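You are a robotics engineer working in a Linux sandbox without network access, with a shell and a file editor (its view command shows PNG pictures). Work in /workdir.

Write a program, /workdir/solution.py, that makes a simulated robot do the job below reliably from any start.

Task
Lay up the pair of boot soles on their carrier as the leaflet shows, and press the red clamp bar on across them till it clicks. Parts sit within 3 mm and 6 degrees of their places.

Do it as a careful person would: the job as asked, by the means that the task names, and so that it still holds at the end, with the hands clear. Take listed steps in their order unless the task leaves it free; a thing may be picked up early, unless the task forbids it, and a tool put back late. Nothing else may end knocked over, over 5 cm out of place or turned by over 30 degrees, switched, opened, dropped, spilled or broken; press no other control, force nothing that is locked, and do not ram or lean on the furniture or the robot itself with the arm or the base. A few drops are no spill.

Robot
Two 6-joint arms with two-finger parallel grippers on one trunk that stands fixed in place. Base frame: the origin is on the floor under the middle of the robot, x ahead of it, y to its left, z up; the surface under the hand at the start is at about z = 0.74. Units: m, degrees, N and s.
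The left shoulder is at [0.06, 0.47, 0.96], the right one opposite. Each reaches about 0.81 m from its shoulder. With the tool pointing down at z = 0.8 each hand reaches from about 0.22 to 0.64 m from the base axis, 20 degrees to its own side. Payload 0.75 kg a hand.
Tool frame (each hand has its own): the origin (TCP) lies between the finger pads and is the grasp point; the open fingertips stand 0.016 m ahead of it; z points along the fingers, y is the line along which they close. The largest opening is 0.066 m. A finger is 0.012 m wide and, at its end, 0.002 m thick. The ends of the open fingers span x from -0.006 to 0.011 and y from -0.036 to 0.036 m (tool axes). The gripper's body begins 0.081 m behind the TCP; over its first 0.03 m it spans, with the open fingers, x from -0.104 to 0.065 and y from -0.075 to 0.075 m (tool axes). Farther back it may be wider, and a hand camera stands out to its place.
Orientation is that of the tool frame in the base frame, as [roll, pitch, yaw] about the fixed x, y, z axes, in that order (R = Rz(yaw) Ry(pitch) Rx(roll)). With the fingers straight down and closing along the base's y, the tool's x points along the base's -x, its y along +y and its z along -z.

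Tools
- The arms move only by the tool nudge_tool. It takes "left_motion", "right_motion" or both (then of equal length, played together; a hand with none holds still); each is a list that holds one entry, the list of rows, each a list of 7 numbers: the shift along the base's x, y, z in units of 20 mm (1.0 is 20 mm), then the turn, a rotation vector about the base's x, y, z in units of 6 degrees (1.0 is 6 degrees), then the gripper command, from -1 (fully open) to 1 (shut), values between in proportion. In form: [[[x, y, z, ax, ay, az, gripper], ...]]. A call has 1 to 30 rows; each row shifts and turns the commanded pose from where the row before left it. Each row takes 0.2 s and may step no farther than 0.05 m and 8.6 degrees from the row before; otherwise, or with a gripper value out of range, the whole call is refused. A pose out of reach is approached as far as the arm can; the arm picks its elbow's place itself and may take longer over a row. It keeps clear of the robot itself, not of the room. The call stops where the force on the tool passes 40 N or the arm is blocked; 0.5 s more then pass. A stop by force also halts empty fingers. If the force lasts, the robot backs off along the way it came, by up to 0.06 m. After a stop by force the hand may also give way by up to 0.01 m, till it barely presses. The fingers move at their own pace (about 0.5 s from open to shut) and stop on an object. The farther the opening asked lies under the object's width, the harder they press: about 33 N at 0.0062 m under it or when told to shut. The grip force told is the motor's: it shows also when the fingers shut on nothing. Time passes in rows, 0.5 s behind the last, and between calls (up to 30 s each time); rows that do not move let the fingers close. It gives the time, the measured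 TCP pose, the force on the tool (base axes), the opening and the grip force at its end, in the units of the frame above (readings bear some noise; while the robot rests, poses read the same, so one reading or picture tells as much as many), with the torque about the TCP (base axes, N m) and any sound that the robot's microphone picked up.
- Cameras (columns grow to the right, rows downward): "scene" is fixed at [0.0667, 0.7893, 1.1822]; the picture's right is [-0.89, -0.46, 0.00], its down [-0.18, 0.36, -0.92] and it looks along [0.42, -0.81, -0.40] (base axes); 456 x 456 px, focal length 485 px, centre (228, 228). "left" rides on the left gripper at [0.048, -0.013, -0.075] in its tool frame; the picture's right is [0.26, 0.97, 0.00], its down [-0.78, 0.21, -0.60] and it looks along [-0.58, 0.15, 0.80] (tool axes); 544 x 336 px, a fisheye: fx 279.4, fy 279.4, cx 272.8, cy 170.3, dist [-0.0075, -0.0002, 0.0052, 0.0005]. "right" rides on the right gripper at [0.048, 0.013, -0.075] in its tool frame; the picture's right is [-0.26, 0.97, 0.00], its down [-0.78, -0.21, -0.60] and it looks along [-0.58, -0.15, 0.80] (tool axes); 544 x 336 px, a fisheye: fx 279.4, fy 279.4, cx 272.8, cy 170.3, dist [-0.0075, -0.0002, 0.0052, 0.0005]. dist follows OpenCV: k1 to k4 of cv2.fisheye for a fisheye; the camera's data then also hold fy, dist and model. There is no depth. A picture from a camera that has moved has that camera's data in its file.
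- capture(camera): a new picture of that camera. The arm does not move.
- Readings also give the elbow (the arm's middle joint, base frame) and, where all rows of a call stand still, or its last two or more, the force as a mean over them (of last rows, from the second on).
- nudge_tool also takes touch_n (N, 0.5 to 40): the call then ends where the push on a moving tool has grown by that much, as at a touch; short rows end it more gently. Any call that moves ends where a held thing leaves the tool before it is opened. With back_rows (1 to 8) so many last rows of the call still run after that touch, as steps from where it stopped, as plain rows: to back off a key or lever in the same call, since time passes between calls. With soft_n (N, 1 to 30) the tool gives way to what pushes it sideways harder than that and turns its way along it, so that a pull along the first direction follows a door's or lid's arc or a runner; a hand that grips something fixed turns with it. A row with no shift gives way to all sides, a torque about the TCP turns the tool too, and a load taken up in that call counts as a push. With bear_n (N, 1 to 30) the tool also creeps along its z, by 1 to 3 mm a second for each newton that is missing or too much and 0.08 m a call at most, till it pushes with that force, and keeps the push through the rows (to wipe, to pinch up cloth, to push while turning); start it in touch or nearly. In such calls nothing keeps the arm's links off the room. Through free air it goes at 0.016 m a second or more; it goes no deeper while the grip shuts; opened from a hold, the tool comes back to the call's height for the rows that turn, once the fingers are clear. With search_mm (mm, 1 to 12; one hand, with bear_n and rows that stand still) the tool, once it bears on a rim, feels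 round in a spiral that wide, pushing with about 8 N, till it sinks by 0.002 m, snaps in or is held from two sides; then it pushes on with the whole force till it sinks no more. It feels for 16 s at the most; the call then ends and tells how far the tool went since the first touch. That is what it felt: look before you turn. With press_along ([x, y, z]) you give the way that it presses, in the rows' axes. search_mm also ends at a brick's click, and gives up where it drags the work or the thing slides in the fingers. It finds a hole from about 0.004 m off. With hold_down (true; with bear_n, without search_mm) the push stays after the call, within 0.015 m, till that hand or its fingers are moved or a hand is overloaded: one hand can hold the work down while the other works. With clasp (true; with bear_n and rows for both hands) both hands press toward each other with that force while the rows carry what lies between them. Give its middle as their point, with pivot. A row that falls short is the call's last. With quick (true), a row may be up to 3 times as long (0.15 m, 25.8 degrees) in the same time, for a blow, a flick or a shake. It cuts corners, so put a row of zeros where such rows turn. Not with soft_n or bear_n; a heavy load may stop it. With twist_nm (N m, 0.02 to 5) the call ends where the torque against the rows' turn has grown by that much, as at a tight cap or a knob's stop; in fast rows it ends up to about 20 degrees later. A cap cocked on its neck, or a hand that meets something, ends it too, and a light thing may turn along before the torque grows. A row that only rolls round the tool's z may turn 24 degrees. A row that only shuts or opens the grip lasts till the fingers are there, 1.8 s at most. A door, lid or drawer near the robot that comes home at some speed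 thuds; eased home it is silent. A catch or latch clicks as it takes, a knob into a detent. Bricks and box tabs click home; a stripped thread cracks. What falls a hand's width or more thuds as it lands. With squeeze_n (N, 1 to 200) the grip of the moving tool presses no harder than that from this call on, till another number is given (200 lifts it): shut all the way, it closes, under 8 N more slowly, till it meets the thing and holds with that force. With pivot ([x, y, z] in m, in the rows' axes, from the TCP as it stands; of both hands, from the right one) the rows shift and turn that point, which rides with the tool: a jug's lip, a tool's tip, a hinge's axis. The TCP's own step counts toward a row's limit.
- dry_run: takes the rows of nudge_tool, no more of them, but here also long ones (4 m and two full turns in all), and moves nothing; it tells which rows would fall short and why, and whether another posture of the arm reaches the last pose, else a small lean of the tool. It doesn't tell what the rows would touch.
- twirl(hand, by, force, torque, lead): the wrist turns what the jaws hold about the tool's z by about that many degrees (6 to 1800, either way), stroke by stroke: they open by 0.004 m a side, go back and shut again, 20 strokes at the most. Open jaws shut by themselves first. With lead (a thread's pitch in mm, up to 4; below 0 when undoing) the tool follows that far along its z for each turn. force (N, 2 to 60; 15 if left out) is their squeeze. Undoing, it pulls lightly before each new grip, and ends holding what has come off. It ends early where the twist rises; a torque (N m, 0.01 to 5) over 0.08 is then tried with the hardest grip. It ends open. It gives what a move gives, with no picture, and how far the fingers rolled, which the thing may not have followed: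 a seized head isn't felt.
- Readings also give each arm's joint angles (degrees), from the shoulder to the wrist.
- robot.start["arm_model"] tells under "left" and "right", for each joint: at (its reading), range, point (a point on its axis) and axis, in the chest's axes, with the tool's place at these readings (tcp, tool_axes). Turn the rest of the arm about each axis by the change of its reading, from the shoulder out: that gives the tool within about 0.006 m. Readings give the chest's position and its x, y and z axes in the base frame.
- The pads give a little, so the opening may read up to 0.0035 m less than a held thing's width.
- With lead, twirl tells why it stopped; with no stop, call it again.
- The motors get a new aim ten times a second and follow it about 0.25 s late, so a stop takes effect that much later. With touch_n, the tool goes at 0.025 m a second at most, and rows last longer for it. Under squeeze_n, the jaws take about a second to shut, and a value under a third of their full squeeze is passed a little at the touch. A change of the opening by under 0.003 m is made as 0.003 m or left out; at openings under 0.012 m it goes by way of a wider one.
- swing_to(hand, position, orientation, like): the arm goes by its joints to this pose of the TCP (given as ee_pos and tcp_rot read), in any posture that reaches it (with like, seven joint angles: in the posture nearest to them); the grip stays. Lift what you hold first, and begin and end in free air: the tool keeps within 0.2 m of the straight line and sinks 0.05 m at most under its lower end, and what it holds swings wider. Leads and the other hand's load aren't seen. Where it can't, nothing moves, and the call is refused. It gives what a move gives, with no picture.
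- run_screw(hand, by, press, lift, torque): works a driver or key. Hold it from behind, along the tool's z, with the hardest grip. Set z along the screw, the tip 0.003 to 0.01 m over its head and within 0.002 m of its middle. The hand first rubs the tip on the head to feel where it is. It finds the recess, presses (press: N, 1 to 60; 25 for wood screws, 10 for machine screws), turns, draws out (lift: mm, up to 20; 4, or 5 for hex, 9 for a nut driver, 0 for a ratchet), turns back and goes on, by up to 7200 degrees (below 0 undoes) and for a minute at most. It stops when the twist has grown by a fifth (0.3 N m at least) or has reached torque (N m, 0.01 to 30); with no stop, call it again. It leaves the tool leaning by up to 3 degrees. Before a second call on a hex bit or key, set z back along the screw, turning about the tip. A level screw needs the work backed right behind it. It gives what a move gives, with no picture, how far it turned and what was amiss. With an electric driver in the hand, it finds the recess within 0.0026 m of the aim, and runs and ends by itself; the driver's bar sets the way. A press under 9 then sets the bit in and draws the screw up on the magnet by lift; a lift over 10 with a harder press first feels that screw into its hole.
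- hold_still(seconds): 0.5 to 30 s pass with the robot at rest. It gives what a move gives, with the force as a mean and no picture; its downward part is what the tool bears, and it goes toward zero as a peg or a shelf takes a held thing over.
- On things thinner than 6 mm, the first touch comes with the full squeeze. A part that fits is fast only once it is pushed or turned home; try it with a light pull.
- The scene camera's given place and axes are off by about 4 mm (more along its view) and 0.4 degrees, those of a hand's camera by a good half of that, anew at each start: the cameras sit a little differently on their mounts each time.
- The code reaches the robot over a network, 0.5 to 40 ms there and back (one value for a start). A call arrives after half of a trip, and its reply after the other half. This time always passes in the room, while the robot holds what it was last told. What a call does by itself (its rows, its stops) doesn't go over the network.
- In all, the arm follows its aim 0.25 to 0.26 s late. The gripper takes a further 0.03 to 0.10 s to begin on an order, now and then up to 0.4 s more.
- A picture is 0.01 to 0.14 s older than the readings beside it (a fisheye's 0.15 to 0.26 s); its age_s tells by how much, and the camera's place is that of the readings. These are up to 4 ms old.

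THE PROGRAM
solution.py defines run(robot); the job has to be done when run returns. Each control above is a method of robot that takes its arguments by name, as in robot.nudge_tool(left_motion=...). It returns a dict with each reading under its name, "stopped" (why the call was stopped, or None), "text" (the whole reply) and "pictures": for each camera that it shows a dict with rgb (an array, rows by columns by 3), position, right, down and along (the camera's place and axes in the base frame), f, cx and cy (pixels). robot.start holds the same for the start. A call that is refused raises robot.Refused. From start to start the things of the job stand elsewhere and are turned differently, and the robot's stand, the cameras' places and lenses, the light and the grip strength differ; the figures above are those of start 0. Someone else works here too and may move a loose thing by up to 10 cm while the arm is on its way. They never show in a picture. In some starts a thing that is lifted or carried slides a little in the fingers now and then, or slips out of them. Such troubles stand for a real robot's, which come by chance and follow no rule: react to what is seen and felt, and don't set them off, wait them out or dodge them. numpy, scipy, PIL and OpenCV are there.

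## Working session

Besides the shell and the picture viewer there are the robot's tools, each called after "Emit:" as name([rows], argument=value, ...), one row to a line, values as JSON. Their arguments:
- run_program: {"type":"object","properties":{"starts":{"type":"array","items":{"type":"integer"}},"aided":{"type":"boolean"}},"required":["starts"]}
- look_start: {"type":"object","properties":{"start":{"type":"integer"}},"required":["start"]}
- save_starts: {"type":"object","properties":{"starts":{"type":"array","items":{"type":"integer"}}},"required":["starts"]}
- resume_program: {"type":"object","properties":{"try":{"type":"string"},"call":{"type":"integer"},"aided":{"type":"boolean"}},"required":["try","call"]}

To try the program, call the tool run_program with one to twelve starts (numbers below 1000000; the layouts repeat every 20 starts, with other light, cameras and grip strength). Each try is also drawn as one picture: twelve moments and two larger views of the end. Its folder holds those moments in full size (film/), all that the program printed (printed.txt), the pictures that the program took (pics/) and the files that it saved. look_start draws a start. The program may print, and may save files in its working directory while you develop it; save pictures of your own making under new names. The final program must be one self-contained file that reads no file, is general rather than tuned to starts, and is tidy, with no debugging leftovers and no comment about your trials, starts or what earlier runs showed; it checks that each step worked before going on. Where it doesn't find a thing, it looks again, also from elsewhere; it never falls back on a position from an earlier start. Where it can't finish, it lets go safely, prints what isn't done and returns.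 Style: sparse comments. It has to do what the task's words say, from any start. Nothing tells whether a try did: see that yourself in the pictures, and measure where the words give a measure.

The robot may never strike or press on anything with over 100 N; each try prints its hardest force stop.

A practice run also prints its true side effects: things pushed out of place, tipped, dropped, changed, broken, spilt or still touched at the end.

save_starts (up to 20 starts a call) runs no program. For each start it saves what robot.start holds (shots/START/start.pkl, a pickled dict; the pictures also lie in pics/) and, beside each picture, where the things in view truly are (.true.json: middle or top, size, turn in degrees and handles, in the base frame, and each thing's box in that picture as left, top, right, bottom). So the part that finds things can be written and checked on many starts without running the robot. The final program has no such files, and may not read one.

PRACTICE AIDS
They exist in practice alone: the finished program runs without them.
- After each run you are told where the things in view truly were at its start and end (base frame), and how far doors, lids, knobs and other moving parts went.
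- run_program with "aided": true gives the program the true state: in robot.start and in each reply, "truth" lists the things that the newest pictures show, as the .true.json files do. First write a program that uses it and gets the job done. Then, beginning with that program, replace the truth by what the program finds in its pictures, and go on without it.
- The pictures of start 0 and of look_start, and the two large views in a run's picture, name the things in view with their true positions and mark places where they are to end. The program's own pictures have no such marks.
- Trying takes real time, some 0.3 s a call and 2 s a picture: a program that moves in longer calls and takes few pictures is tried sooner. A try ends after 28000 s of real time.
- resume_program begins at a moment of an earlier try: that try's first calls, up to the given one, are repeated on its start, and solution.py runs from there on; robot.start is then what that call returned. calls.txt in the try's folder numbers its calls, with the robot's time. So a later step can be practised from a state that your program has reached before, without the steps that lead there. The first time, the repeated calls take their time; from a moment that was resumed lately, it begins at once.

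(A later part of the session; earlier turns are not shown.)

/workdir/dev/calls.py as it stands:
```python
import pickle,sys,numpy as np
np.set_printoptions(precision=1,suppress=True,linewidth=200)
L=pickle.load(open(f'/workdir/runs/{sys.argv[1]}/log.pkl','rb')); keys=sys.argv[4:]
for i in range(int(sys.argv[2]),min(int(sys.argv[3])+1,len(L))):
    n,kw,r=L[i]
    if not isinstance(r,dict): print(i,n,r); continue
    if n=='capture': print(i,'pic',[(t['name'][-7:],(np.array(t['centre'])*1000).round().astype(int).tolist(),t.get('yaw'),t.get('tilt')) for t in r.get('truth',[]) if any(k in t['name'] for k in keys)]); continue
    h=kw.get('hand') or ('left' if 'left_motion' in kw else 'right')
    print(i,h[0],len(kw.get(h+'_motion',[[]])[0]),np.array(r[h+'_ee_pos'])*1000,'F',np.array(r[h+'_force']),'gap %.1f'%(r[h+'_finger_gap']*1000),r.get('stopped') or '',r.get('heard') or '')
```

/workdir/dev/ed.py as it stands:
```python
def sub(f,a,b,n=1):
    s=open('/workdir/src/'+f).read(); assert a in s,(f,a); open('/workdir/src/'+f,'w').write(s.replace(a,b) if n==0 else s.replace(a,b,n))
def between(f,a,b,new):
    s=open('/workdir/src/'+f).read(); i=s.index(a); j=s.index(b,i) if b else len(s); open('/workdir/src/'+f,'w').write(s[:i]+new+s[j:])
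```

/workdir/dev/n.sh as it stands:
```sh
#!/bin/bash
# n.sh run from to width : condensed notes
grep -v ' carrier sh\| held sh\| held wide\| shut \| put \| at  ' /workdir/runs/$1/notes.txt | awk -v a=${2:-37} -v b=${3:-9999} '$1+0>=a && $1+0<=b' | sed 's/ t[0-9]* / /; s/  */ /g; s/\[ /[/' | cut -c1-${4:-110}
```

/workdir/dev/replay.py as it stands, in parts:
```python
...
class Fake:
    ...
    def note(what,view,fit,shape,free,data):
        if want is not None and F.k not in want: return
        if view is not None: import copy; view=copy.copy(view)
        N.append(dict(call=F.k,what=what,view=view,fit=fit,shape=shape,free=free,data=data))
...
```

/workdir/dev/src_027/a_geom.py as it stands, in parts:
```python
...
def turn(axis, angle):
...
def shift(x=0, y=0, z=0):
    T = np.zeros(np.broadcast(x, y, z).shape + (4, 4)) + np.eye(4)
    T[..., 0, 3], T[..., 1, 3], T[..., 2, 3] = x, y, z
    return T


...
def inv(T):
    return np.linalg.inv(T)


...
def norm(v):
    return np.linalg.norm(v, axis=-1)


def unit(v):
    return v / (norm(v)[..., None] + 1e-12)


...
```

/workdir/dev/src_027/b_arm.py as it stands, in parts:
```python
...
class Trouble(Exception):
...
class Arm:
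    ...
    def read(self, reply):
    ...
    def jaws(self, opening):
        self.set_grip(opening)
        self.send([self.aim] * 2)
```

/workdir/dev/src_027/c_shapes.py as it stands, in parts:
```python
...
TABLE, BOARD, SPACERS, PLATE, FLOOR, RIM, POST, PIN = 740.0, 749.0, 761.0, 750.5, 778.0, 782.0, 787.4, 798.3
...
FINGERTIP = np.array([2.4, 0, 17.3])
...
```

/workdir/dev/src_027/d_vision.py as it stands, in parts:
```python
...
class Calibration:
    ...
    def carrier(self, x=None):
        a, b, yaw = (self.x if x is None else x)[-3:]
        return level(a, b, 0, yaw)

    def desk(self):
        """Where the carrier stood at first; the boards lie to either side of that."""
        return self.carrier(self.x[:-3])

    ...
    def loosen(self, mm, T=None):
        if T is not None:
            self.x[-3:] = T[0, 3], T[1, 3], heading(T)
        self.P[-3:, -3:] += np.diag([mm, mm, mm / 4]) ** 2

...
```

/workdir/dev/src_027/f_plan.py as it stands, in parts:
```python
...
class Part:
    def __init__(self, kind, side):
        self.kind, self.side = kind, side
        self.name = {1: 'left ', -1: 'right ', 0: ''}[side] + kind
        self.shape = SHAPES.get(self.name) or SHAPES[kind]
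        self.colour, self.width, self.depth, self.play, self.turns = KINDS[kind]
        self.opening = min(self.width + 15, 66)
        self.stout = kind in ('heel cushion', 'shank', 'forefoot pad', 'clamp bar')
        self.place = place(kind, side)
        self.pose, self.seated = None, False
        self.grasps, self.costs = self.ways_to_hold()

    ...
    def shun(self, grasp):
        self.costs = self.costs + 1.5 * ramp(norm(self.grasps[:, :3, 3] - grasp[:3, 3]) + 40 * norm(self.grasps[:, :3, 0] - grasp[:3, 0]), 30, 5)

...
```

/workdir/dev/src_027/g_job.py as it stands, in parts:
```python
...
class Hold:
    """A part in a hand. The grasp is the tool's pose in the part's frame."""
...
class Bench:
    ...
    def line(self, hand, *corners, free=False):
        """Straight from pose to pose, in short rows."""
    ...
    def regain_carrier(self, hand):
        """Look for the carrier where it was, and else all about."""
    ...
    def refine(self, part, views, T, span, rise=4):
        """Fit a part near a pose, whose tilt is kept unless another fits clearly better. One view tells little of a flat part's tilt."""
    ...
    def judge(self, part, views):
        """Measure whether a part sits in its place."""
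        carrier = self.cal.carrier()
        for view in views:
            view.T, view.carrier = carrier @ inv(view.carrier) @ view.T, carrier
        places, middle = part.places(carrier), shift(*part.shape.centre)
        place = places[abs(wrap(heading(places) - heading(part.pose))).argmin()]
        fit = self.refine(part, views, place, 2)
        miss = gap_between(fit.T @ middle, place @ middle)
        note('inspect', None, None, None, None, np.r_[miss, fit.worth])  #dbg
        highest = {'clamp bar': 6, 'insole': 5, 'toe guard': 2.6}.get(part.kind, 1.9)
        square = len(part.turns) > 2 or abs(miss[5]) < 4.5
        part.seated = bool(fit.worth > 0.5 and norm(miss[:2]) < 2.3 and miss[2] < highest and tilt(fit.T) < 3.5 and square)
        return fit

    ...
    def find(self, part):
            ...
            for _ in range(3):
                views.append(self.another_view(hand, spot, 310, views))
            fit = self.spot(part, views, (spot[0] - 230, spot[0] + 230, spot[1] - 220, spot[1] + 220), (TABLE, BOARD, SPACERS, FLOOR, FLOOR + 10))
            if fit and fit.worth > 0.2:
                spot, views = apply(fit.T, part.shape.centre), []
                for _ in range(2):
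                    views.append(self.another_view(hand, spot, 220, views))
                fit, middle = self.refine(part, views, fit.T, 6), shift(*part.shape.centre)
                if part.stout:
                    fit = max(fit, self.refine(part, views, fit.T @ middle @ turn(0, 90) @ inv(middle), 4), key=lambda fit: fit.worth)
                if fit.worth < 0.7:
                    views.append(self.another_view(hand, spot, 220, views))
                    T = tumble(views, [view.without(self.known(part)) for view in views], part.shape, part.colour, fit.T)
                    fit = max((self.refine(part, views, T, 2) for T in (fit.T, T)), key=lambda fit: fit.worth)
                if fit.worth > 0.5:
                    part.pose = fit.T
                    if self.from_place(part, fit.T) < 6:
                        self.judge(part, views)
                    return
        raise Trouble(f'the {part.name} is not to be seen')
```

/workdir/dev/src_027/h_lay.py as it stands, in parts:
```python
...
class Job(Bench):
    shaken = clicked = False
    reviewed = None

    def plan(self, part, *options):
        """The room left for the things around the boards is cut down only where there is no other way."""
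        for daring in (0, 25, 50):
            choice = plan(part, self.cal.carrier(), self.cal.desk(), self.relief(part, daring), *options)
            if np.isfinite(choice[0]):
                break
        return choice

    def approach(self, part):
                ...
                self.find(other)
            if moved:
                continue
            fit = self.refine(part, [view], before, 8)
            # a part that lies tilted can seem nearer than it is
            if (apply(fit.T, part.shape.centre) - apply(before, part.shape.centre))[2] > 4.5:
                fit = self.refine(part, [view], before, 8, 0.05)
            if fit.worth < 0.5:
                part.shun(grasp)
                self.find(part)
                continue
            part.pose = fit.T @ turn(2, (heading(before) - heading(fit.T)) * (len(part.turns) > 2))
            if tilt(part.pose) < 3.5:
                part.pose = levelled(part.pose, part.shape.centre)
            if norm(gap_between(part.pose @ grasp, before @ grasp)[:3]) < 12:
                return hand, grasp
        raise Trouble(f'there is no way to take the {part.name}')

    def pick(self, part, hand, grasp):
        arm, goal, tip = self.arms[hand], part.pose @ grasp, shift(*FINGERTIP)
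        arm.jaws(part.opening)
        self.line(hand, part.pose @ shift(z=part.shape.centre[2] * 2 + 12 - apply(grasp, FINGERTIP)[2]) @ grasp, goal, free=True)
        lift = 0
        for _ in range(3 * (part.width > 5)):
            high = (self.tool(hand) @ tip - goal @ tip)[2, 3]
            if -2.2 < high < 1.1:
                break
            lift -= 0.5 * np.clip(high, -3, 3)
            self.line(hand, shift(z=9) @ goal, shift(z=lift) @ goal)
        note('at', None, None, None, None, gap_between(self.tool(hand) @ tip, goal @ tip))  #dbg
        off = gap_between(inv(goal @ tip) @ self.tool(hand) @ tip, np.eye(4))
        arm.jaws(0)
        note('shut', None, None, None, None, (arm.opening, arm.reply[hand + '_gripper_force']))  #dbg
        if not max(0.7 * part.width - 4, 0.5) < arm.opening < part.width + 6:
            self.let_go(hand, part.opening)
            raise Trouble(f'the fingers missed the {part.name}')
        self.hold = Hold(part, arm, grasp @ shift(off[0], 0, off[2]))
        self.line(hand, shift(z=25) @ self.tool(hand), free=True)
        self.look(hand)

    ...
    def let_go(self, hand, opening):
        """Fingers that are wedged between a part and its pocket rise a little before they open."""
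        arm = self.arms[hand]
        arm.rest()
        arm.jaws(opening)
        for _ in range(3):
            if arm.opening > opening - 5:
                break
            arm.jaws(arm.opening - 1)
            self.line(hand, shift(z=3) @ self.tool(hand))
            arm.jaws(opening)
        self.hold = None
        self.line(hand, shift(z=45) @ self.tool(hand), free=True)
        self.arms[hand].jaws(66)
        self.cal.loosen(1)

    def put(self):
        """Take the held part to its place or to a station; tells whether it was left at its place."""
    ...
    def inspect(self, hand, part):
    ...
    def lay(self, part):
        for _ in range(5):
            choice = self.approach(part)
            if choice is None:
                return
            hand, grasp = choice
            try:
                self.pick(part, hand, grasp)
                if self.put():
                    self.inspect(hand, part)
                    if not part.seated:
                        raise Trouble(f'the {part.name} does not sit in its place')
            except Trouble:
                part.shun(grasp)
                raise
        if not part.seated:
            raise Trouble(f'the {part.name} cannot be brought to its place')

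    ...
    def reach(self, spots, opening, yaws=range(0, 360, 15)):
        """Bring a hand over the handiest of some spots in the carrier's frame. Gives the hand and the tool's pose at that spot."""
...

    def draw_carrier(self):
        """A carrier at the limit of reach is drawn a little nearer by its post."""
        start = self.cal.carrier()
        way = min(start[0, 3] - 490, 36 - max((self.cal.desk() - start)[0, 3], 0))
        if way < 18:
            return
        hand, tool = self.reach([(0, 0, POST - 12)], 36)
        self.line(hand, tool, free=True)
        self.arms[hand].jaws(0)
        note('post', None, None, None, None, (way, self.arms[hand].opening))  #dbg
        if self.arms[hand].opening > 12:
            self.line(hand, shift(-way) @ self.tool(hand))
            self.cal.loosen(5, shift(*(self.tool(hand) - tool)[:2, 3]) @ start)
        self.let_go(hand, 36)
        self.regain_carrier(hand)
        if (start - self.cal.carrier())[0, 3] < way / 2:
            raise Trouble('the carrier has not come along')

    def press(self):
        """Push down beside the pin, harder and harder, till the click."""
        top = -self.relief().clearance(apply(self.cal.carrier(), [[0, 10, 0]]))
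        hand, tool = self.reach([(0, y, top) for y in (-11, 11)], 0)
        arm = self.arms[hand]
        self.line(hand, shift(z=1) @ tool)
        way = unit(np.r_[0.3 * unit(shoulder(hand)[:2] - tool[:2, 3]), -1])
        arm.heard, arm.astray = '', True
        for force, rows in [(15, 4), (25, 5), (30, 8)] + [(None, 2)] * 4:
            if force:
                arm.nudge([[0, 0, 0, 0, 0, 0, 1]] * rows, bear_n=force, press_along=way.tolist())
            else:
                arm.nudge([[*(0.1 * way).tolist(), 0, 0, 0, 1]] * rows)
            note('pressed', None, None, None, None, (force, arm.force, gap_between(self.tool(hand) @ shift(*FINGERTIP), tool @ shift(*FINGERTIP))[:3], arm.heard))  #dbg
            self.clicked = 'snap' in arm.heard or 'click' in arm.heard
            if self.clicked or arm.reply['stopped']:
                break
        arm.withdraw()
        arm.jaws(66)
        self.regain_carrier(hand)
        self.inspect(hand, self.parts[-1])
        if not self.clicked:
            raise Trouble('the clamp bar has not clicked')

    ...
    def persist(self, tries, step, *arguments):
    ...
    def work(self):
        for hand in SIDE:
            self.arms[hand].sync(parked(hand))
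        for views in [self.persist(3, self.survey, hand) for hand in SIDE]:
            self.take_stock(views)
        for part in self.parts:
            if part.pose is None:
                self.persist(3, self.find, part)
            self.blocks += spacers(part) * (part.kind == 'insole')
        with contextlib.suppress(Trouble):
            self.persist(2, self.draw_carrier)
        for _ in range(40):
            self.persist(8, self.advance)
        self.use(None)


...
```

```bash
cd /workdir; python3 dev/tplan.py 17:32 17:56 17:65 17:80 1:30 1:48 6:30 6:48 8:30 8:48 13:30 13:48 18:30 18:48; cat > dev/t19.py <<'E'
"""carrier's true track"""
import sys,glob,pickle,numpy as np
for a in sys.argv[1:]:
  for d in sorted(glob.glob('/workdir/runs/'+a)):
    L=pickle.load(open(d+'/log.pkl','rb')); out=[]; C0=last=None
    plans=[(int(l.split()[0]),''.join(w[:2] for w in l.split()[3:-3])) for l in open(d+'/notes.txt') if ' plan ' in l]
    for i,(n,kw,r) in enumerate(L):
        if not isinstance(r,dict): continue
        for t in r.get('truth') or []:
            if t['name']!='sole carrier': continue
            p=np.r_[np.array(t['centre'][:2])*1000,t['yaw']]
            if C0 is None: C0=last=p
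            if np.linalg.norm(p-last)>3.5:
                tgt=[n for c,n in plans if c<=i]; out.append('%d %s(%.0f %.0f %.0f)'%(i,tgt[-1] if tgt else '',*(p-C0))); last=p
    print(d[14:],C0[:2].astype(int),' '.join(out))
E
python3 dev/t19.py '027*' '025*' '024*'
```

```text
[480, 480, 280, 280, 271, 271, 350, 350, 452, 452, 158, 158, 269] 519
17 [556 -50] 0.2l10 0.2r10 0.8l30 0.2r10 20.7l25l-50 5.0r20r35 0.5l10 0.5r10 11.6l45l45 2.3r40 19.4r-25l20l30 13.9l40r20r-0 2.7r-20 9s
17 [532 -50] 0.2l10 0.2r10 0.5l25 0.2r10 8.7l35l40 2.4r25 0.5l10 0.5r10 7.0l45 2.0r40 7.8r-0r30 8.9l40r-0 1.6r-20 5s
17 [523 -50] 0.2l10 0.2r10 0.4l25 0.2r10 8.1l35l40 1.7r25 0.5l10 0.5r10 6.1l45 2.0r40 7.1r-0r30 7.9l25r5 1.4r-15 5s
17 [508 -50] 0.2l10 0.2r10 0.3l20 0.2r10 7.3l35l35 1.3r20 0.5l10 0.5r10 5.5l45 2.0r40 5.1r-25 7.0l35r-0 1.1r-10 6s
1 [508 -50] 0.2l10 0.2r10 0.3l20 0.2r10 4.6l35 2.0r25 0.5l10 0.5r10 6.9l35l40 1.4r35 6.0r-25 7.1l35r-0 0.6r15 7s
1 [490 -50] 0.2l10 0.2r10 0.3l15 0.2r10 2.5l30 0.6r25 0.5l10 0.5r10 6.5l35l35 1.4r35 4.2r-20 6.3l30r-0 0.4r10 4s
6 [508  50] 0.2l10 0.2r10 0.3l10 1.9r10 1.0l20 5.6r25r40 0.5l10 0.5r10 1.2l35 8.1r35r40 7.8r25l10 6.0l-25 5.2r25 7s
6 [490  50] 0.2l10 0.2r10 0.3l10 1.9r10 0.5l25 3.2r30 0.5l10 0.5r10 1.0l30 7.9r35r40 7.2r20l15 4.2l-20 3.7r25 4s
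8 [508   0] 0.2l10 0.2r10 0.3l10 0.2r10 1.0l30 2.0r30 0.5l10 0.5r10 1.8l40 2.0r40 10.4r-25l-0 7.7l25r-0 4.3r5r25 3s
8 [490   0] 0.2l10 0.2r10 0.3l10 0.2r10 0.9l25 1.2r30 0.5l10 0.5r10 1.4l35 2.0r40 7.4r-15l5 6.0l25r-0 3.6r25 2s
13 [508   0] 0.2l10 0.2r10 0.2l15 0.2r10 1.5l25 1.0r30 0.5l10 0.5r10 1.8l40 7.5r25r40 9.4r25l-0 7.8l25r-0 1.5r20 4s
13 [490   0] 0.2l10 0.2r10 0.2l15 0.2r10 0.8l25 0.8r25 0.5l10 0.5r10 1.4l35 7.0r25r35 7.3r20l5 6.0l25r-0 0.9r25 5s
18 [508  50] 0.2l10 0.2r10 0.3l10 0.3r20 0.8l25 2.2r40 0.5l10 0.6r10 1.2l35 4.3r40 7.6r25l10 6.0l-25 5.5r25 3s
18 [490  50] 0.2l10 0.2r10 0.3l10 0.3r15 0.5l25 1.5r35 0.5l10 0.6r10 1.0l30 4.6r45 7.3r25l15 4.2l-20 4.4r25 5s
027_start120 [488   0] 
027_start121 [538 -50] 41 (-30 -4 -1) 418 riin(-26 -3 0)
027_start122 [488   0] 
027_start123 [488 100] 360 rifopa(-1 -4 -1)
027_start124 [488 -50] 
027_start126 [538  50] 43 (-30 4 0)
027_start129 [488   0] 
027_start133 [538   0] 41 (-28 -5 -1) 289 lefopa(-31 -1 0)
027_start135 [488 100] 216 lefopa(6 -1 -1) 266 rifopa(11 -2 -1)
027_start137 [588 -50] 41 (-30 -6 0) 449 letogu(-30 -10 -1)
027_start138 [538  50] 43 (-28 5 1)
027_start139 [488 -50] 
025_start100 [488   0] 267 rifopa(8 2 1) 570 clba(3 8 1)
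025_start101 [538 -50] 42 (-29 -6 1) 313 lefopa(-28 -2 1)
025_start103 [488 100] 117 rihecu(5 1 1)
025_start105 [488  50] 
025_start107 [438   0] 
025_start108 [538   0] 42 (-29 -7 -1)
025_start114 [ 488 -100] 223 rifopa(9 1 1)
025_start116 [438 -50] 
025_start117 [588 -50] 42 (-30 -5 0) 106 rihecu(-35 -10 0) 619 clba(-38 -12 0)
025_start118 [538  50] 42 (-28 6 0)
025_start79 [488 -50] 
025_start86 [538  50] 42 (-28 6 0) 144 rihecu(-26 12 -1) 614 clba(-28 16 0)
024_start60 [488   0] 
024_start63 [488 100] 
024_start65 [488  50] 156 lefopa(4 2 0) 223 rifopa(-1 -4 -2) 226 rifopa(-8 -12 -4)
024_start67 [438   0] 193 lefopa(7 -1 -1)
024_start68 [538   0] 42 (-30 -6 -1) 193 lefopa(-37 -1 -1) 231 rifopa(-38 -5 -2)
024_start74 [ 488 -100] 270 lefopa(7 1 -1) 305 rifopa(12 2 0)
024_start77 [588 -50] 42 (-31 -5 0) 227 lefopa(-37 0 2) 230 lefopa(-44 3 5)
024_start79 [488 -50] 201 lefopa(-8 8 2) 204 lefopa(-15 13 4)
024_start81 [538 -50] 42 (-28 -4 1) 331 rifopa(-28 -9 0)
024_start84 [488 -50] 269 lefopa(1 4 1)
024_start86 [538  50] 10 (-28 -11 0)
024_start98 [538  50] 43 (-30 4 1)
```

```bash
cd /workdir; for r in 133:198:232 133:278:292 139:210:220 139:266:280 122:229:262; do IFS=: read s a b <<<$r; echo == $s; dev/n.sh 027_start$s $a $b 100 | grep -v TEXT; python3 dev/calls.py 027_start$s $((b-12)) $b pad | cut -c1-130; done
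```

```text
== 133
198 right shank sh0.94 n220 [-0.1 0.57 0.01 -0.23 -0.48 0.12 0.94 0.53]
198 inspect [-0.1 0.57 0.01 -0.23 -0.48 0.12 0.94]
198 plan left forefoot pad left 1.8 30
202 left forefoot pad sh0.82 n96 [-0.12 -0.11 0.99 0.22 0.17 0.38 0.82 0.4 ]
210 dry [-2.46 0.32 -2.74 -0.13]
212 dry [-0. 0.79 0.48 0.11]
214 dry [0.82 -0. -0.06 -0.01]
216 dry [0.64 -1.65 3.76 -0.05]
218 dry [-0.02 1.26 -1.63 0.13]
220 dry [-0.44 0.5 -0.86 -0.29]
222 poke [-0.25 0.02 -0.85 0.23 3.62 4.49 -1.1 ]
225 TROUBLE the left arm stopped: stopped in row 2 (left hand): the held thing left the tool; the co
229 TROUBLE the left arm stopped: stopped in row 8 (left hand): the held thing left the tool; the co
220 l 8 [587.5  69.3 796.7] F [-1.4  0.6 -0.1] gap 45.9  
221 l 8 [588.1  69.9 788.8] F [ 0.6  0.8 -1.1] gap 45.9  
222 pic [('oot pad', [579, 59, 778], -98.0, 2), ('oot pad', [583, -200, 754], -90.0, 0)]
223 l 1 [588.2  69.8 788.7] F [ 3.7 -2.6  1.7] gap 45.9  
224 l 2 [588.1  69.9 788.9] F [ 5.3 -5.5 -2.4] gap 51.8  
225 l 2 [587.3  70.1 789.8] F [ 1.  -0.6  0.7] gap 51.5 stopped in row 2 (left hand): the held thing left the tool; the commanded 
226 l 5 [585.9  72.3 837.3] F [-0.4 -0.4 -1.7] gap 51.5  
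227 l 0 [585.6  72.4 838.3] F [-1.5  1.9 -0.6] gap 51.5  
228 l 19 [592.3 213.4 784.3] F [ 0.6 -0.8  0.3] gap 51.5  
229 l 8 [591.4 213.9 766.7] F [-1.5  0.7  1. ] gap 50.5 stopped in row 8 (left hand): the held thing left the tool; the commanded 
230 l 5 [587.3 216.6 819.1] F [-0.7  0.2 -1.6] gap 50.2  
231 l 0 [587.1 216.9 819.5] F [-0.4  0.2 -0.4] gap 50.2  
232 l 12 [591.7 213.1 782.6] F [ 1.2 -0.6  0.2] gap 50.2  
== 133
279 dry [1.71 -0.53 3.27 0.27]
281 dry [-0.3 -0.98 -2.14 -0.12]
283 dry [0.09 -0.51 4.41 0.01]
285 poke [-0.47 -1.72 -0.26 0.81 2.85 3.06 -0.1 ]
288 TROUBLE the left arm stopped: stopped in row 2 (left hand): the held thing left the tool; the co
280 l 6 [582.9  68.2 798.1] F [-0.7  0.2 -1.3] gap 45.9  
281 l 9 [582.6  67.7 792.1] F [ 2.6 -3.8 -1.1] gap 45.9  
282 l 7 [582.1  66.9 802.9] F [ 2.7 -1.1 -1.2] gap 45.9  
283 l 8 [583.   68.  798.6] F [-4.8  4.6 -0.2] gap 45.9  
284 l 8 [583.2  67.6 787.4] F [ 1.  -1.3 -0.1] gap 45.9  
285 pic [('oot pad', [578, 59, 778], -97.0, 0), ('oot pad', [583, -200, 754], -90.0, 0)]
286 l 1 [582.8  68.4 786.1] F [ 3.9 -3.8 -0.2] gap 45.9  
287 l 2 [582.9  68.9 786.4] F [ 4.8 -3.1 -1.2] gap 51.8  
288 l 2 [583.   68.9 786.5] F [ 1.1 -1.5  1.8] gap 51.5 stopped in row 2 (left hand): the held thing left the tool; the commanded 
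289 l 5 [580.1  71.2 825.2] F [-1.4  1.3 -2.1] gap 50.5 stopped in row 5 (left hand): the held thing left the tool; the commanded 
290 l 0 [580.8  70.9 826.2] F [ 2.7 -2.2  0.7] gap 50.5  
291 l 23 [606.2 211.3 781.3] F [-0.8  1.3  0.4] gap 50.5  
292 l 7 [607.1 211.  762.9] F [-1.3  0.4  0. ] gap 50.5  
== 139
210 right shank sh0.88 n220 [-0.76 0.01 -0. 0.55 -0.08 0.3 0.88 0.56]
210 inspect [-0.76 0.01 -0. 0.55 -0.08 0.3 0.88]
210 plan left forefoot pad left 1.5 35
214 left forefoot pad sh0.88 n96 [-1.35 -0.39 -0.75 0.07 0.07 0.09 0.88 0.52]
218 TROUBLE the left arm stopped: stopped in row 2 (left hand): the held thing left the tool; the co
208 pic [('oot pad', [533, 150, 754], -90.0, 0), ('oot pad', [533, -250, 754], -90.0, 0)]
209 r 26 [ 474.4 -156.3  872. ] F [2.7 2.8 0.9] gap 65.8  
210 pic [('oot pad', [533, 150, 754], -90.0, 0), ('oot pad', [533, -250, 754], -90.0, 0)]
211 r 25 [ 365.3 -419.8 1000.5] F [ 1.6 -0.2  0.5] gap 65.8  
212 l 30 [521.4 280.4 895.6] F [-3.7  2.5 -0.6] gap 65.8  
213 l 18 [534.9 144.2 815.9] F [ 1.5 -0.8  0. ] gap 65.8  
214 pic [('oot pad', [533, 150, 754], -90.0, 0), ('oot pad', [533, -250, 754], -90.0, 0)]
215 l 2 [534.9 144.2 816. ] F [ 1.  -0.4  0.2] gap 65.8  
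216 l 12 [533.7 141.8 772. ] F [-0.5 -0.8 -0.9] gap 65.8  
217 l 10 [533.5 141.4 771. ] F [ 0.4 -0.7 -0.1] gap 65.8  
218 l 2 [534.7 139.5 775.2] F [ 0.8  0.1 -0.6] gap 0.0 stopped in row 2 (left hand): the held thing left the tool; the commanded p
219 l 5 [531.7 142.2 827.1] F [-0.3  1.3 -1.4] gap 0.0  
220 l 0 [531.8 140.5 827.6] F [ 1.9 -2.5 -0.3] gap 0.0  
== 139
267 dry [-0.02 -0.93 -0.09 -0.15]
269 dry [0.07 0.97 -0.33 -0.02]
271 dry [-0.2 0.75 -1.55 -0.01]
273 poke [-0.43 0.11 -0. 0.58 2.25 2.36 -0.6 ]
276 TROUBLE the left arm stopped: stopped in row 2 (left hand): the held thing left the tool; the co
268 l 6 [558.1   7.6 809.3] F [ 3.  -4.5 -1. ] gap 45.4  
269 l 8 [558.4   8.4 802.3] F [ 0.6 -0.4 -0.6] gap 45.4  
270 l 6 [557.7   9.  809.2] F [ 1.3 -2.2 -1. ] gap 45.4  
271 l 8 [558.2   8.1 801.1] F [-1.7  2.6 -0.9] gap 45.4  
272 l 8 [558.7   8.3 795.5] F [-2.2  0.8 -0.6] gap 45.4  
273 pic [('oot pad', [557, 15, 778], -97.0, 1), ('oot pad', [533, -250, 754], -90.0, 0)]
274 l 1 [558.5   8.5 795.1] F [ 3.9 -4.6  0.9] gap 45.4  
275 l 2 [557.9   8.6 794.8] F [ 4.7 -5.5 -2.1] gap 52.2  
276 l 2 [557.7   8.3 793.5] F [ 1.1 -0.4  1.3] gap 51.6 stopped in row 2 (left hand): the held thing left the tool; the commanded 
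277 l 5 [555.8  10.8 838.7] F [-1.4  0.9 -1.5] gap 51.8  
278 l 0 [556.   11.2 839.6] F [-2.5  3.3  0.1] gap 51.8  
279 l 24 [558.9 141.8 789.7] F [ 0.   0.3 -0.1] gap 51.8  
280 l 8 [558.2 141.7 771. ] F [-0.5  0.3 -0.2] gap 51.8  
== 122
229 left forefoot pad sh0.85 n192 [0.28 0.61 0.6 -0.71 0.22 -0.61 0.85 0.74]
229 inspect [0.28 0.61 0.6 -0.71 0.22 -0.61 0.85]
229 plan right forefoot pad right 1.4 25
232 right forefoot pad sh0.88 n96 [0.78 0.22 0.7 -0.01 0. 0.03 0.88 0.67]
235 TROUBLE the right arm stopped: stopped in row 2 (right hand): the held thing left the tool; the 
239 plan right forefoot pad right 2.4 40
241 right forefoot pad sh0.87 n96 [-8.15 -7.16 -0.36 0.12 -0.1 3.33 0.87 0.16]
249 dry [-0.73 0.43 0.17 -0.07]
251 poke [-0.7 -1.15 -0.06 1.16 -1.08 0.3 -0.2 ]
255 plan right forefoot pad right 2.1 35
257 right forefoot pad sh0.86 n96 [-1.26 0.94 0.17 0.18 -0.3 0.36 0.86 1.03]
260 TROUBLE the right arm stopped: stopped in row 2 (right hand): the held thing left the tool; the 
250 r 8 [ 435.4 -279.8  773.4] F [ 0.4 -0.5 -0.2] gap 42.4  
251 pic [('oot pad', [558, 65, 777], -98.0, 0), ('oot pad', [428, -284, 755], 60.0, 1)]
252 r 1 [ 435.4 -279.8  773.5] F [ 0.  -0.4 -0.5] gap 42.4  
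253 r 2 [ 435.2 -279.5  773.5] F [ 1.9  1.2 -1.2] gap 66.0  
254 r 11 [ 435.  -280.   816.4] F [-0.1 -0.4 -0.2] gap 66.0  
255 r 2 [ 435.1 -280.   816.5] F [ 1.6  0.5 -0.7] gap 66.0  
256 r 26 [ 427.1 -282.5  816.4] F [ 1.2 -0.3  0.5] gap 66.0  
257 pic [('oot pad', [558, 65, 777], -98.0, 0), ('oot pad', [429, -284, 754], 60.0, 0)]
258 r 2 [ 426.9 -282.6  816.4] F [1.7 0.  1. ] gap 66.0  
259 r 12 [ 424.9 -281.7  771.3] F [-0.7 -1.6  0.1] gap 66.0  
260 r 2 [ 426.5 -283.1  774.3] F [-0.5 -0.3  3.4] gap 0.0 stopped in row 2 (right hand): the held thing left the tool; the command
261 r 5 [ 423.2 -284.   832.6] F [-0.2  0.3 -1.6] gap 0.0  
262 r 0 [ 423.3 -283.9  833.3] F [-0.5  0.3  0.1] gap 0.0  
```

```bash
cd /workdir; cat dev/t4.py | head -30; cat > dev/t20.py <<'E'
import sys,glob,pickle,numpy as np
for a in sys.argv[1:]:
  for d in sorted(glob.glob('/workdir/runs/'+a)):
    L=pickle.load(open(d+'/log.pkl','rb')); pg=None
    for i,(n,kw,r) in enumerate(L):
        if n!='nudge_tool' or not isinstance(r,dict): continue
        h='left' if 'left_motion' in kw else 'right'; g=33*(1-kw[h+'_motion'][0][-1][6])
        if pg is not None and pg<1 and g>5 and r[h+'_finger_gap']*1000<g-5 and len(kw[h+'_motion'][0])==2:
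            print(d[14:],i)
            for j in range(i-2,i+9):
                n2,k2,r2=L[j]
                if n2=='nudge_tool' and h+'_motion' in k2: print('   ',j,len(k2[h+'_motion'][0]),'cmd %.1f'%(33*(1-k2[h+'_motion'][0][-1][6])),'gap %.1f'%(r2[h+'_finger_gap']*1000),'f',r2[h+'_gripper_force'],np.array(r2[h+'_ee_pos'])*1000,r2[h+'_force'],'STOP' if r2['stopped'] else '')
                elif n2=='capture': print('   ',j,[(np.round(np.array(t['centre'])*1000).tolist(),t['tilt']) for t in r2['truth'] if 'pad' in t['name'] and t['centre'][2]>.77 or 'carrier' in t['name']])
        pg=g
E
python3 dev/t20.py '025*' '027*' | cut -c1-150
```

```text
import pickle,numpy as np,glob,sys,re
for run in sorted(glob.glob('runs/'+sys.argv[1])):
    L=pickle.load(open(run+'/log.pkl','rb')); out=[]; cur=None; pokes={}
    for l in open(run+'/notes.txt'):
        w=l.split()
        if len(w)<3: continue
        if w[2]=='plan': cur=' '.join(w[3:-3])
        if w[2]=='poke': pokes[int(w[0])]=(cur,[float(x) for x in l[l.index('[')+1:l.index(']')].split()])
    for k,(cur,v) in pokes.items():
        if k+3>=len(L): continue
        n,kw,r=L[k+2]
        if n!='nudge_tool': continue
        h='left' if 'left_motion' in kw else 'right'; g=kw[h+'_motion'][0][-1][6]
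        if g>0.99: continue
        want=33*(1-g); got=r[h+'_finger_gap']*1000; r2=L[k+3][2]
        rise=(r2[h+'_ee_pos'][2]-r[h+'_ee_pos'][2])*1000
        if got<want-2.5 or rise<38: out.append('%d %s want %.0f got %.0f rise %.0f z%.1f'%(k,cur[-8:],want,got,rise,v[4]))
    print(run[5:],out)
027_start123 265
    263 [([488.0, 100.0, 769.0], 0), ([558.0, 164.0, 777.0], 0), ([557.0, 36.0, 778.0], 1)]
    264 1 cmd 0.0 gap 47.8 f 30.8 [553.2  39.1 792.9] [2.8, 3.4, 3.9] 
    265 2 cmd 66.0 gap 53.6 f 0.1 [553.5  38.2 792.6] [5.3, 6.3, 0.0] 
    266 2 cmd 52.6 gap 51.3 f 3.1 [553.1  37.7 792.6] [-1.4, -2.9, -1.2] STOP
    267 5 cmd 52.6 gap 53.6 f 4.4 [553.   37.8 837.7] [-1.2, -0.2, -1.9] 
    269 25 cmd 52.6 gap 53.6 f 4.6 [ 486.9 -176.7  789.8] [1.8, 1.3, -0.2] 
    270 8 cmd 52.6 gap 53.6 f 4.2 [ 486.5 -177.8  770.5] [1.4, 0.6, -0.7] 
    271 1 cmd 52.6 gap 53.6 f 4.4 [ 487.4 -177.2  773.2] [-3.3, -3.5, 0.8] 
    272 2 cmd 66.0 gap 65.5 f 0.1 [ 487.5 -176.7  773.1] [0.5, 0.9, 0.5] 
    273 11 cmd 66.0 gap 65.5 f 0.0 [ 487.2 -176.3  817.5] [-1.9, -1.8, -1.4] 
027_start133 224
    222 [([510.0, -5.0, 769.0], 0), ([579.0, 59.0, 778.0], 2)]
    223 1 cmd 0.0 gap 45.9 f 24.7 [588.2  69.8 788.7] [3.7, -2.6, 1.7] 
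    224 2 cmd 66.0 gap 51.8 f 0.0 [588.1  69.9 788.9] [5.3, -5.5, -2.4] 
    225 2 cmd 50.8 gap 51.5 f 3.8 [587.3  70.1 789.8] [1.0, -0.6, 0.7] STOP
    226 5 cmd 50.8 gap 51.5 f 3.3 [585.9  72.3 837.3] [-0.4, -0.4, -1.7] 
    228 19 cmd 50.8 gap 51.5 f 3.6 [592.3 213.4 784.3] [0.6, -0.8, 0.3] 
    229 8 cmd 50.8 gap 50.5 f 0.4 [591.4 213.9 766.7] [-1.5, 0.7, 1.0] STOP
    230 5 cmd 50.8 gap 50.2 f 0.0 [587.3 216.6 819.1] [-0.7, 0.2, -1.6] 
    232 12 cmd 50.8 gap 50.2 f 0.1 [591.7 213.1 782.6] [1.2, -0.6, 0.2] 
027_start133 287
    285 [([509.0, -3.0, 769.0], 0), ([578.0, 59.0, 778.0], 0)]
    286 1 cmd 0.0 gap 45.9 f 27.3 [582.8  68.4 786.1] [3.9, -3.8, -0.2] 
    287 2 cmd 66.0 gap 51.8 f 0.0 [582.9  68.9 786.4] [4.8, -3.1, -1.2] 
    288 2 cmd 50.8 gap 51.5 f 2.5 [583.   68.9 786.5] [1.1, -1.5, 1.8] STOP
    289 5 cmd 50.8 gap 50.5 f 0.1 [580.1  71.2 825.2] [-1.4, 1.3, -2.1] STOP
    291 23 cmd 50.8 gap 50.5 f 0.0 [606.2 211.3 781.3] [-0.8, 1.3, 0.4] 
    292 7 cmd 50.8 gap 50.5 f 0.0 [607.1 211.  762.9] [-1.3, 0.4, 0.0] 
    293 1 cmd 50.8 gap 50.5 f 0.1 [607.1 210.9 763. ] [-0.9, 0.2, 0.6] 
    294 2 cmd 66.0 gap 66.0 f 0.2 [607.7 210.2 763.6] [-0.5, -0.2, -1.1] 
    295 11 cmd 66.0 gap 66.0 f 0.1 [607.  208.7 806.5] [-2.0, 1.5, -1.2] 
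027_start139 275
    273 [([488.0, -50.0, 769.0], 0), ([557.0, 15.0, 778.0], 1)]
    274 1 cmd 0.0 gap 45.4 f 32.1 [558.5   8.5 795.1] [3.9, -4.6, 0.9] 
    275 2 cmd 66.0 gap 52.2 f 0.1 [557.9   8.6 794.8] [4.7, -5.5, -2.1] 
    276 2 cmd 51.2 gap 51.6 f 2.6 [557.7   8.3 793.5] [1.1, -0.4, 1.3] STOP
    277 5 cmd 51.2 gap 51.8 f 3.8 [555.8  10.8 838.7] [-1.4, 0.9, -1.5] 
    279 24 cmd 51.2 gap 51.8 f 2.6 [558.9 141.8 789.7] [0.0, 0.3, -0.1] 
    280 8 cmd 51.2 gap 51.8 f 3.5 [558.2 141.7 771. ] [-0.5, 0.3, -0.2] 
    281 1 cmd 51.2 gap 51.8 f 3.2 [559.1 142.3 771.6] [0.6, -0.5, -0.7] 
    282 2 cmd 66.0 gap 65.8 f 0.1 [558.4 142.5 771.3] [-1.4, 0.7, 0.1] 
    283 11 cmd 66.0 gap 65.8 f 0.0 [559.2 142.7 815.9] [1.0, -0.2, -0.1] 
```

```bash
cd /workdir; cat > /tmp/mk.py <<'E'
import sys
open('/workdir/solution.py','w').write('''
import numpy as np
def run(robot):
    H='left'
    def show(tag,r):
        print(tag,'gap %.1f'%(r[H+'_finger_gap']*1000),'f',r[H+'_gripper_force'],np.round(np.array(r[H+'_ee_pos'])*1000,1),r[H+'_force'],r.get('stopped'))
    def go(tag,rows,**k): show(tag,robot.nudge_tool(**{H+'_motion':[rows]},**k))
    def pic():
        r=robot.capture(camera=H); print([(np.round(np.array(t['centre'])*1000).tolist(),t['yaw'],t['tilt']) for t in r['truth'] if 'pad' in t['name'] and t['centre'][2]>.77 or 'carrier' in t['name']])
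    show('start',robot.start); pic()
'''+''.join('    '+l+'\n' for l in sys.argv[1].split(';;')))
E
python3 /tmp/mk.py "go('soft',[[0,0,0,0,0,0,-1]]*2,squeeze_n=3);;pic();;for k in range(5): go('up',[[0,0,.075,0,0,0,-1]]*2); pic();;go('up',[[0,0,.5,0,0,0,-1]]*4,squeeze_n=200); pic()"
```

```text
(no output)
```

Emit:
resume_program(try="027_start139", call=275, aided=true)

```text
start 139: the program ran to its end; ended at 647 s after 15 calls; force stops 0; side effects: sole carrier is still touched; sole pad left is still touched; picture: runs/028_start139/film.png
truly, at the start (base frame, m): sole carrier middle [0.488, -0.05, 0.769], turned -90.0 degrees; heel counter middle [0.349, 0.226, 0.775], turned 96.0 degrees; toe guard middle [0.613, 0.158, 0.766], turned -90.0 degrees; heel cushion middle [0.389, 0.129, 0.754], turned 142.0 degrees; nylon shank middle [0.525, 0.214, 0.754], turned 75.0 degrees; forefoot pad middle [0.533, 0.15, 0.754], turned -90.0 degrees; left insole middle [0.487, -0.429, 0.763], turned -90.0 degrees; heel counter middle [0.325, -0.285, 0.775], turned 108.0 degrees; toe guard middle [0.661, -0.292, 0.763], turned -5.0 degrees; heel cushion middle [0.454, -0.269, 0.754], turned -169.0 degrees; nylon shank middle [0.44, -0.348, 0.754], turned -106.0 degrees; forefoot pad middle [0.533, -0.25, 0.754], turned -90.0 degrees; right insole middle [0.487, 0.329, 0.763], turned -90.0 degrees; clamp bar middle [0.421, -0.528, 0.754], turned 170.0 degrees; sole parts board middle [0.488, -0.36, 0.75], turned -90.0 degrees; sole parts board middle [0.488, 0.24, 0.75], turned -90.0 degrees
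truly, at the end (base frame, m): sole carrier middle [0.481, -0.042, 0.769], turned -88.0 degrees; heel counter middle [0.35, 0.226, 0.775], turned 96.0 degrees; toe guard middle [0.614, 0.158, 0.766], turned -90.0 degrees; heel cushion middle [0.374, 0.027, 0.777], turned 144.0 degrees; nylon shank middle [0.456, 0.031, 0.777], turned 90.0 degrees; forefoot pad middle [0.548, 0.025, 0.777], turned -96.0 degrees; left insole middle [0.487, -0.429, 0.763], turned -90.0 degrees; heel counter middle [0.325, -0.285, 0.775], turned 108.0 degrees; toe guard middle [0.661, -0.292, 0.763], turned -5.0 degrees; heel cushion middle [0.38, -0.12, 0.777], turned -166.0 degrees; nylon shank middle [0.462, -0.118, 0.777], turned 95.0 degrees; forefoot pad middle [0.533, -0.25, 0.754], turned -90.0 degrees; right insole middle [0.488, 0.329, 0.763], turned -90.0 degrees; clamp bar middle [0.421, -0.528, 0.754], turned 170.0 degrees; sole parts board middle [0.489, 0.24, 0.75], turned -90.0 degrees; sole leaflet middle [0.812, -0.023, 0.873], turned -90.0 degrees
start gap 52.2 f 0.0 [558.    8.6 794.9] [6.0, -6.6, -1.3] None
[([488.0, -50.0, 769.0], -90.0, 0), ([557.0, 15.0, 777.0], -97.0, 0)]
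soft gap 52.2 f 0.1 [558.    8.6 794.9] [5.0, -6.3, -1.4] None
[([488.0, -50.0, 769.0], -90.0, 0), ([557.0, 15.0, 777.0], -97.0, 0)]
up gap 52.2 f 0.0 [557.9   8.6 794.9] [5.3, -7.5, -2.0] None
[([488.0, -50.0, 769.0], -90.0, 0), ([557.0, 15.0, 777.0], -97.0, 0)]
up gap 52.2 f 0.0 [557.8   8.9 794.9] [2.3, -3.5, -1.4] None
[([488.0, -49.0, 769.0], -90.0, 0), ([557.0, 15.0, 777.0], -97.0, 0)]
up gap 52.2 f 0.0 [557.5   9.2 794.7] [4.8, -3.7, -2.5] None
[([488.0, -49.0, 769.0], -90.0, 0), ([557.0, 15.0, 777.0], -97.0, 0)]
up gap 52.2 f 0.0 [556.9  10.  794.9] [3.8, -4.1, -3.0] None
[([487.0, -49.0, 769.0], -90.0, 0), ([556.0, 16.0, 777.0], -97.0, 0)]
up gap 52.2 f 0.0 [556.6  10.5 794.9] [4.4, -4.5, -4.2] None
[([487.0, -48.0, 769.0], -90.0, 0), ([555.0, 16.0, 777.0], -97.0, 0)]
up gap 52.2 f 0.1 [550.5  19.  795.8] [2.2, -3.0, -10.9] None
[([481.0, -42.0, 769.0], -88.0, 0), ([548.0, 25.0, 777.0], -96.0, 1)]
```

```bash
cd /workdir; python3 /tmp/mk.py "go('shut',[[0,0,0,0,0,0,1]]*2);;pic();;go('shut',[[0,0,0,0,0,0,1]]*2);;pic();;go('up',[[0,0,.15,0,0,0,1]]*3); pic();;go('open',[[0,0,0,0,0,0,-1]]*2); pic();;go('up',[[0,0,.5,0,0,0,-1]]*4); pic()"
```

```text
(no output)
```

Emit:
resume_program(try="027_start139", call=275, aided=true)

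```text
start 139: the program ran to its end; ended at 646 s after 11 calls; force stops 0; side effects: none; picture: runs/029_start139/film.png
truly, at the start (base frame, m): sole carrier middle [0.488, -0.05, 0.769], turned -90.0 degrees; heel counter middle [0.349, 0.226, 0.775], turned 96.0 degrees; toe guard middle [0.613, 0.158, 0.766], turned -90.0 degrees; heel cushion middle [0.389, 0.129, 0.754], turned 142.0 degrees; nylon shank middle [0.525, 0.214, 0.754], turned 75.0 degrees; forefoot pad middle [0.533, 0.15, 0.754], turned -90.0 degrees; left insole middle [0.487, -0.429, 0.763], turned -90.0 degrees; heel counter middle [0.325, -0.285, 0.775], turned 108.0 degrees; toe guard middle [0.661, -0.292, 0.763], turned -5.0 degrees; heel cushion middle [0.454, -0.269, 0.754], turned -169.0 degrees; nylon shank middle [0.44, -0.348, 0.754], turned -106.0 degrees; forefoot pad middle [0.533, -0.25, 0.754], turned -90.0 degrees; right insole middle [0.487, 0.329, 0.763], turned -90.0 degrees; clamp bar middle [0.421, -0.528, 0.754], turned 170.0 degrees; sole parts board middle [0.488, -0.36, 0.75], turned -90.0 degrees; sole parts board middle [0.488, 0.24, 0.75], turned -90.0 degrees
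truly, at the end (base frame, m): sole carrier middle [0.488, -0.048, 0.769], turned -90.0 degrees; heel counter middle [0.35, 0.226, 0.775], turned 96.0 degrees; toe guard middle [0.614, 0.158, 0.766], turned -90.0 degrees; heel cushion middle [0.384, 0.025, 0.777], turned 142.0 degrees; nylon shank middle [0.466, 0.026, 0.777], turned 87.0 degrees; forefoot pad middle [0.558, 0.017, 0.777], turned -97.0 degrees; left insole middle [0.487, -0.429, 0.763], turned -90.0 degrees; heel counter middle [0.325, -0.285, 0.775], turned 108.0 degrees; toe guard middle [0.661, -0.292, 0.763], turned -5.0 degrees; heel cushion middle [0.384, -0.123, 0.777], turned -168.0 degrees; nylon shank middle [0.466, -0.123, 0.777], turned 93.0 degrees; forefoot pad middle [0.533, -0.25, 0.754], turned -90.0 degrees; right insole middle [0.488, 0.329, 0.763], turned -90.0 degrees; clamp bar middle [0.421, -0.528, 0.754], turned 170.0 degrees; sole parts board middle [0.489, 0.24, 0.75], turned -90.0 degrees; sole leaflet middle [0.812, -0.023, 0.873], turned -90.0 degrees
start gap 52.2 f 0.0 [558.    8.6 794.9] [6.0, -6.6, -1.3] None
[([488.0, -50.0, 769.0], -90.0, 0), ([557.0, 15.0, 777.0], -97.0, 0)]
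shut gap 45.4 f 32.0 [557.7   8.4 794.1] [1.8, -2.6, -0.7] None
[([488.0, -50.0, 769.0], -90.0, 0), ([558.0, 14.0, 777.0], -98.0, 1)]
shut gap 45.4 f 31.9 [557.7   8.5 794.2] [1.2, -3.3, -0.2] None
[([488.0, -50.0, 769.0], -90.0, 0), ([558.0, 14.0, 777.0], -98.0, 1)]
up gap 45.4 f 32.1 [557.2  10.2 794.1] [-0.2, -1.2, -0.2] None
[([488.0, -50.0, 769.0], -90.0, 0), ([557.0, 16.0, 777.0], -98.0, 1)]
open gap 66.0 f 0.0 [557.3   9.3 797.5] [2.9, -2.4, -1.2] None
[([488.0, -48.0, 769.0], -90.0, 0), ([558.0, 17.0, 777.0], -97.0, 0)]
up gap 66.0 f 0.0 [555.7  12.2 824.4] [-0.9, 0.6, -1.9] None
[([488.0, -48.0, 769.0], -90.0, 0), ([558.0, 17.0, 777.0], -97.0, 0)]
```

```bash
cd /workdir; python3 - <<'E'
exec(open('/workdir/dev/ed.py').read())
sub('g_job.py',"""                if part.stout:
                    fit = max(fit, self.refine(part, views, fit.T @ middle @ turn(0, 90) @ inv(middle), 4), key=lambda fit: fit.worth)
""","""                if part.stout:
                    other = self.refine(part, views, fit.T @ middle @ turn(0, 90) @ inv(middle), 4)
                    fit = other if other.worth > fit.worth + 0.15 else fit
""")
sub('g_job.py',"""'toe guard': 2.6}.get(part.kind, 1.9)
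""","""'toe guard': 2.6}.get(part.kind, 4.9 if part.seated and part.stout else 1.9)
""")
sub('h_lay.py','''        """Fingers that are wedged between a part and its pocket rise a little before they open."""''','''        """Fingers that are wedged between a part and its pocket shut again and rise a little before they open."""''')
sub('h_lay.py',"arm.jaws(arm.opening - 1)","arm.jaws(0)")
sub('h_lay.py',"""        arm, goal, tip = self.arms[hand], part.pose @ grasp, shift(*FINGERTIP)
""","""        grasp = shift(z=-min(part.fumbles, 2)) @ grasp
        arm, goal, tip = self.arms[hand], part.pose @ grasp, shift(*FINGERTIP)
""")
sub('h_lay.py',"""        arm.jaws(0)
        note('shut'""","""        part.fumbles += 1
        arm.jaws(0)
        note('shut'""")
sub('h_lay.py',"""        self.hold = Hold(part, arm, grasp @ shift(off[0], 0, off[2]))
""","""        self.hold, part.fumbles = Hold(part, arm, grasp @ shift(off[0], 0, off[2])), 0
""")
sub('f_plan.py',"self.pose, self.seated = None, False","self.pose, self.seated, self.fumbles = None, False, 0")
between('h_lay.py',"    def draw_carrier(self):","    def press(self):",'''    def slide_carrier(self, way):
        """Move the carrier by its post. The loaded arm falls some millimetres short."""
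        start = self.cal.carrier()
        hand, tool = self.reach([(0, 0, POST - 12)], 36)
        self.line(hand, tool, free=True)
        self.arms[hand].jaws(0)
        note('post', None, None, None, None, (way, self.arms[hand].opening))  #dbg
        if self.arms[hand].opening > 12:
            self.line(hand, shift(*way + 6 * unit(way)) @ self.tool(hand))
            moved = (self.tool(hand) - tool)[:2, 3]
            self.cal.loosen(5, shift(*moved) @ start)
            self.drawn = self.drawn + moved
        self.let_go(hand, 36)
        self.regain_carrier(hand)
        if (self.cal.carrier() - start)[:2, 3] @ unit(way) < norm(way) / 2:
            raise Trouble('the carrier has not come along')

    def place_carrier(self):
        """A carrier at the limit of reach is drawn nearer for the work, and pushed most of the way back before the bar goes on."""
        *layers, bar = self.parts
        away = (self.cal.carrier() - self.cal.desk())[:2, 3]
        if not all(part.seated for part in layers):
            way = min(self.cal.carrier()[0, 3] - 508, 55 + min(away[0], self.drawn[0]))
            if way > 16:
                self.slide_carrier(np.array([-way, 0]))
        elif not bar.seated:
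            # what someone else has moved it by is left as it is
            own = away if norm(away - self.drawn) < 25 else self.drawn
            if norm(own) > 37:
                self.slide_carrier(22 * unit(own) - own)

''')
sub('h_lay.py',"""        with contextlib.suppress(Trouble):
            self.persist(2, self.draw_carrier)
        for _ in range(40):
""","""        for _ in range(40):
            with contextlib.suppress(Trouble):
                self.persist(2, self.place_carrier)
""")
sub('h_lay.py',"""    reviewed = None
""","""    reviewed = None
    drawn = np.zeros(2)
""")
sub('h_lay.py',"""            try:
                self.pick(part, hand, grasp)
                if self.put():
                    self.inspect(hand, part)
                    if not part.seated:
                        raise Trouble(f'the {part.name} does not sit in its place')
            except Trouble:
                part.shun(grasp)
                raise
""","""            part.shun(grasp)
            self.pick(part, hand, grasp)
            if self.put():
                self.inspect(hand, part)
                if not part.seated:
                    raise Trouble(f'the {part.name} does not sit in its place')
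""")
E
grep -n "shun" src/*.py
```

```text
src/f_plan.py:148:    def shun(self, grasp):
src/h_lay.py:51:                part.shun(grasp)
src/h_lay.py:181:            part.shun(grasp)
```

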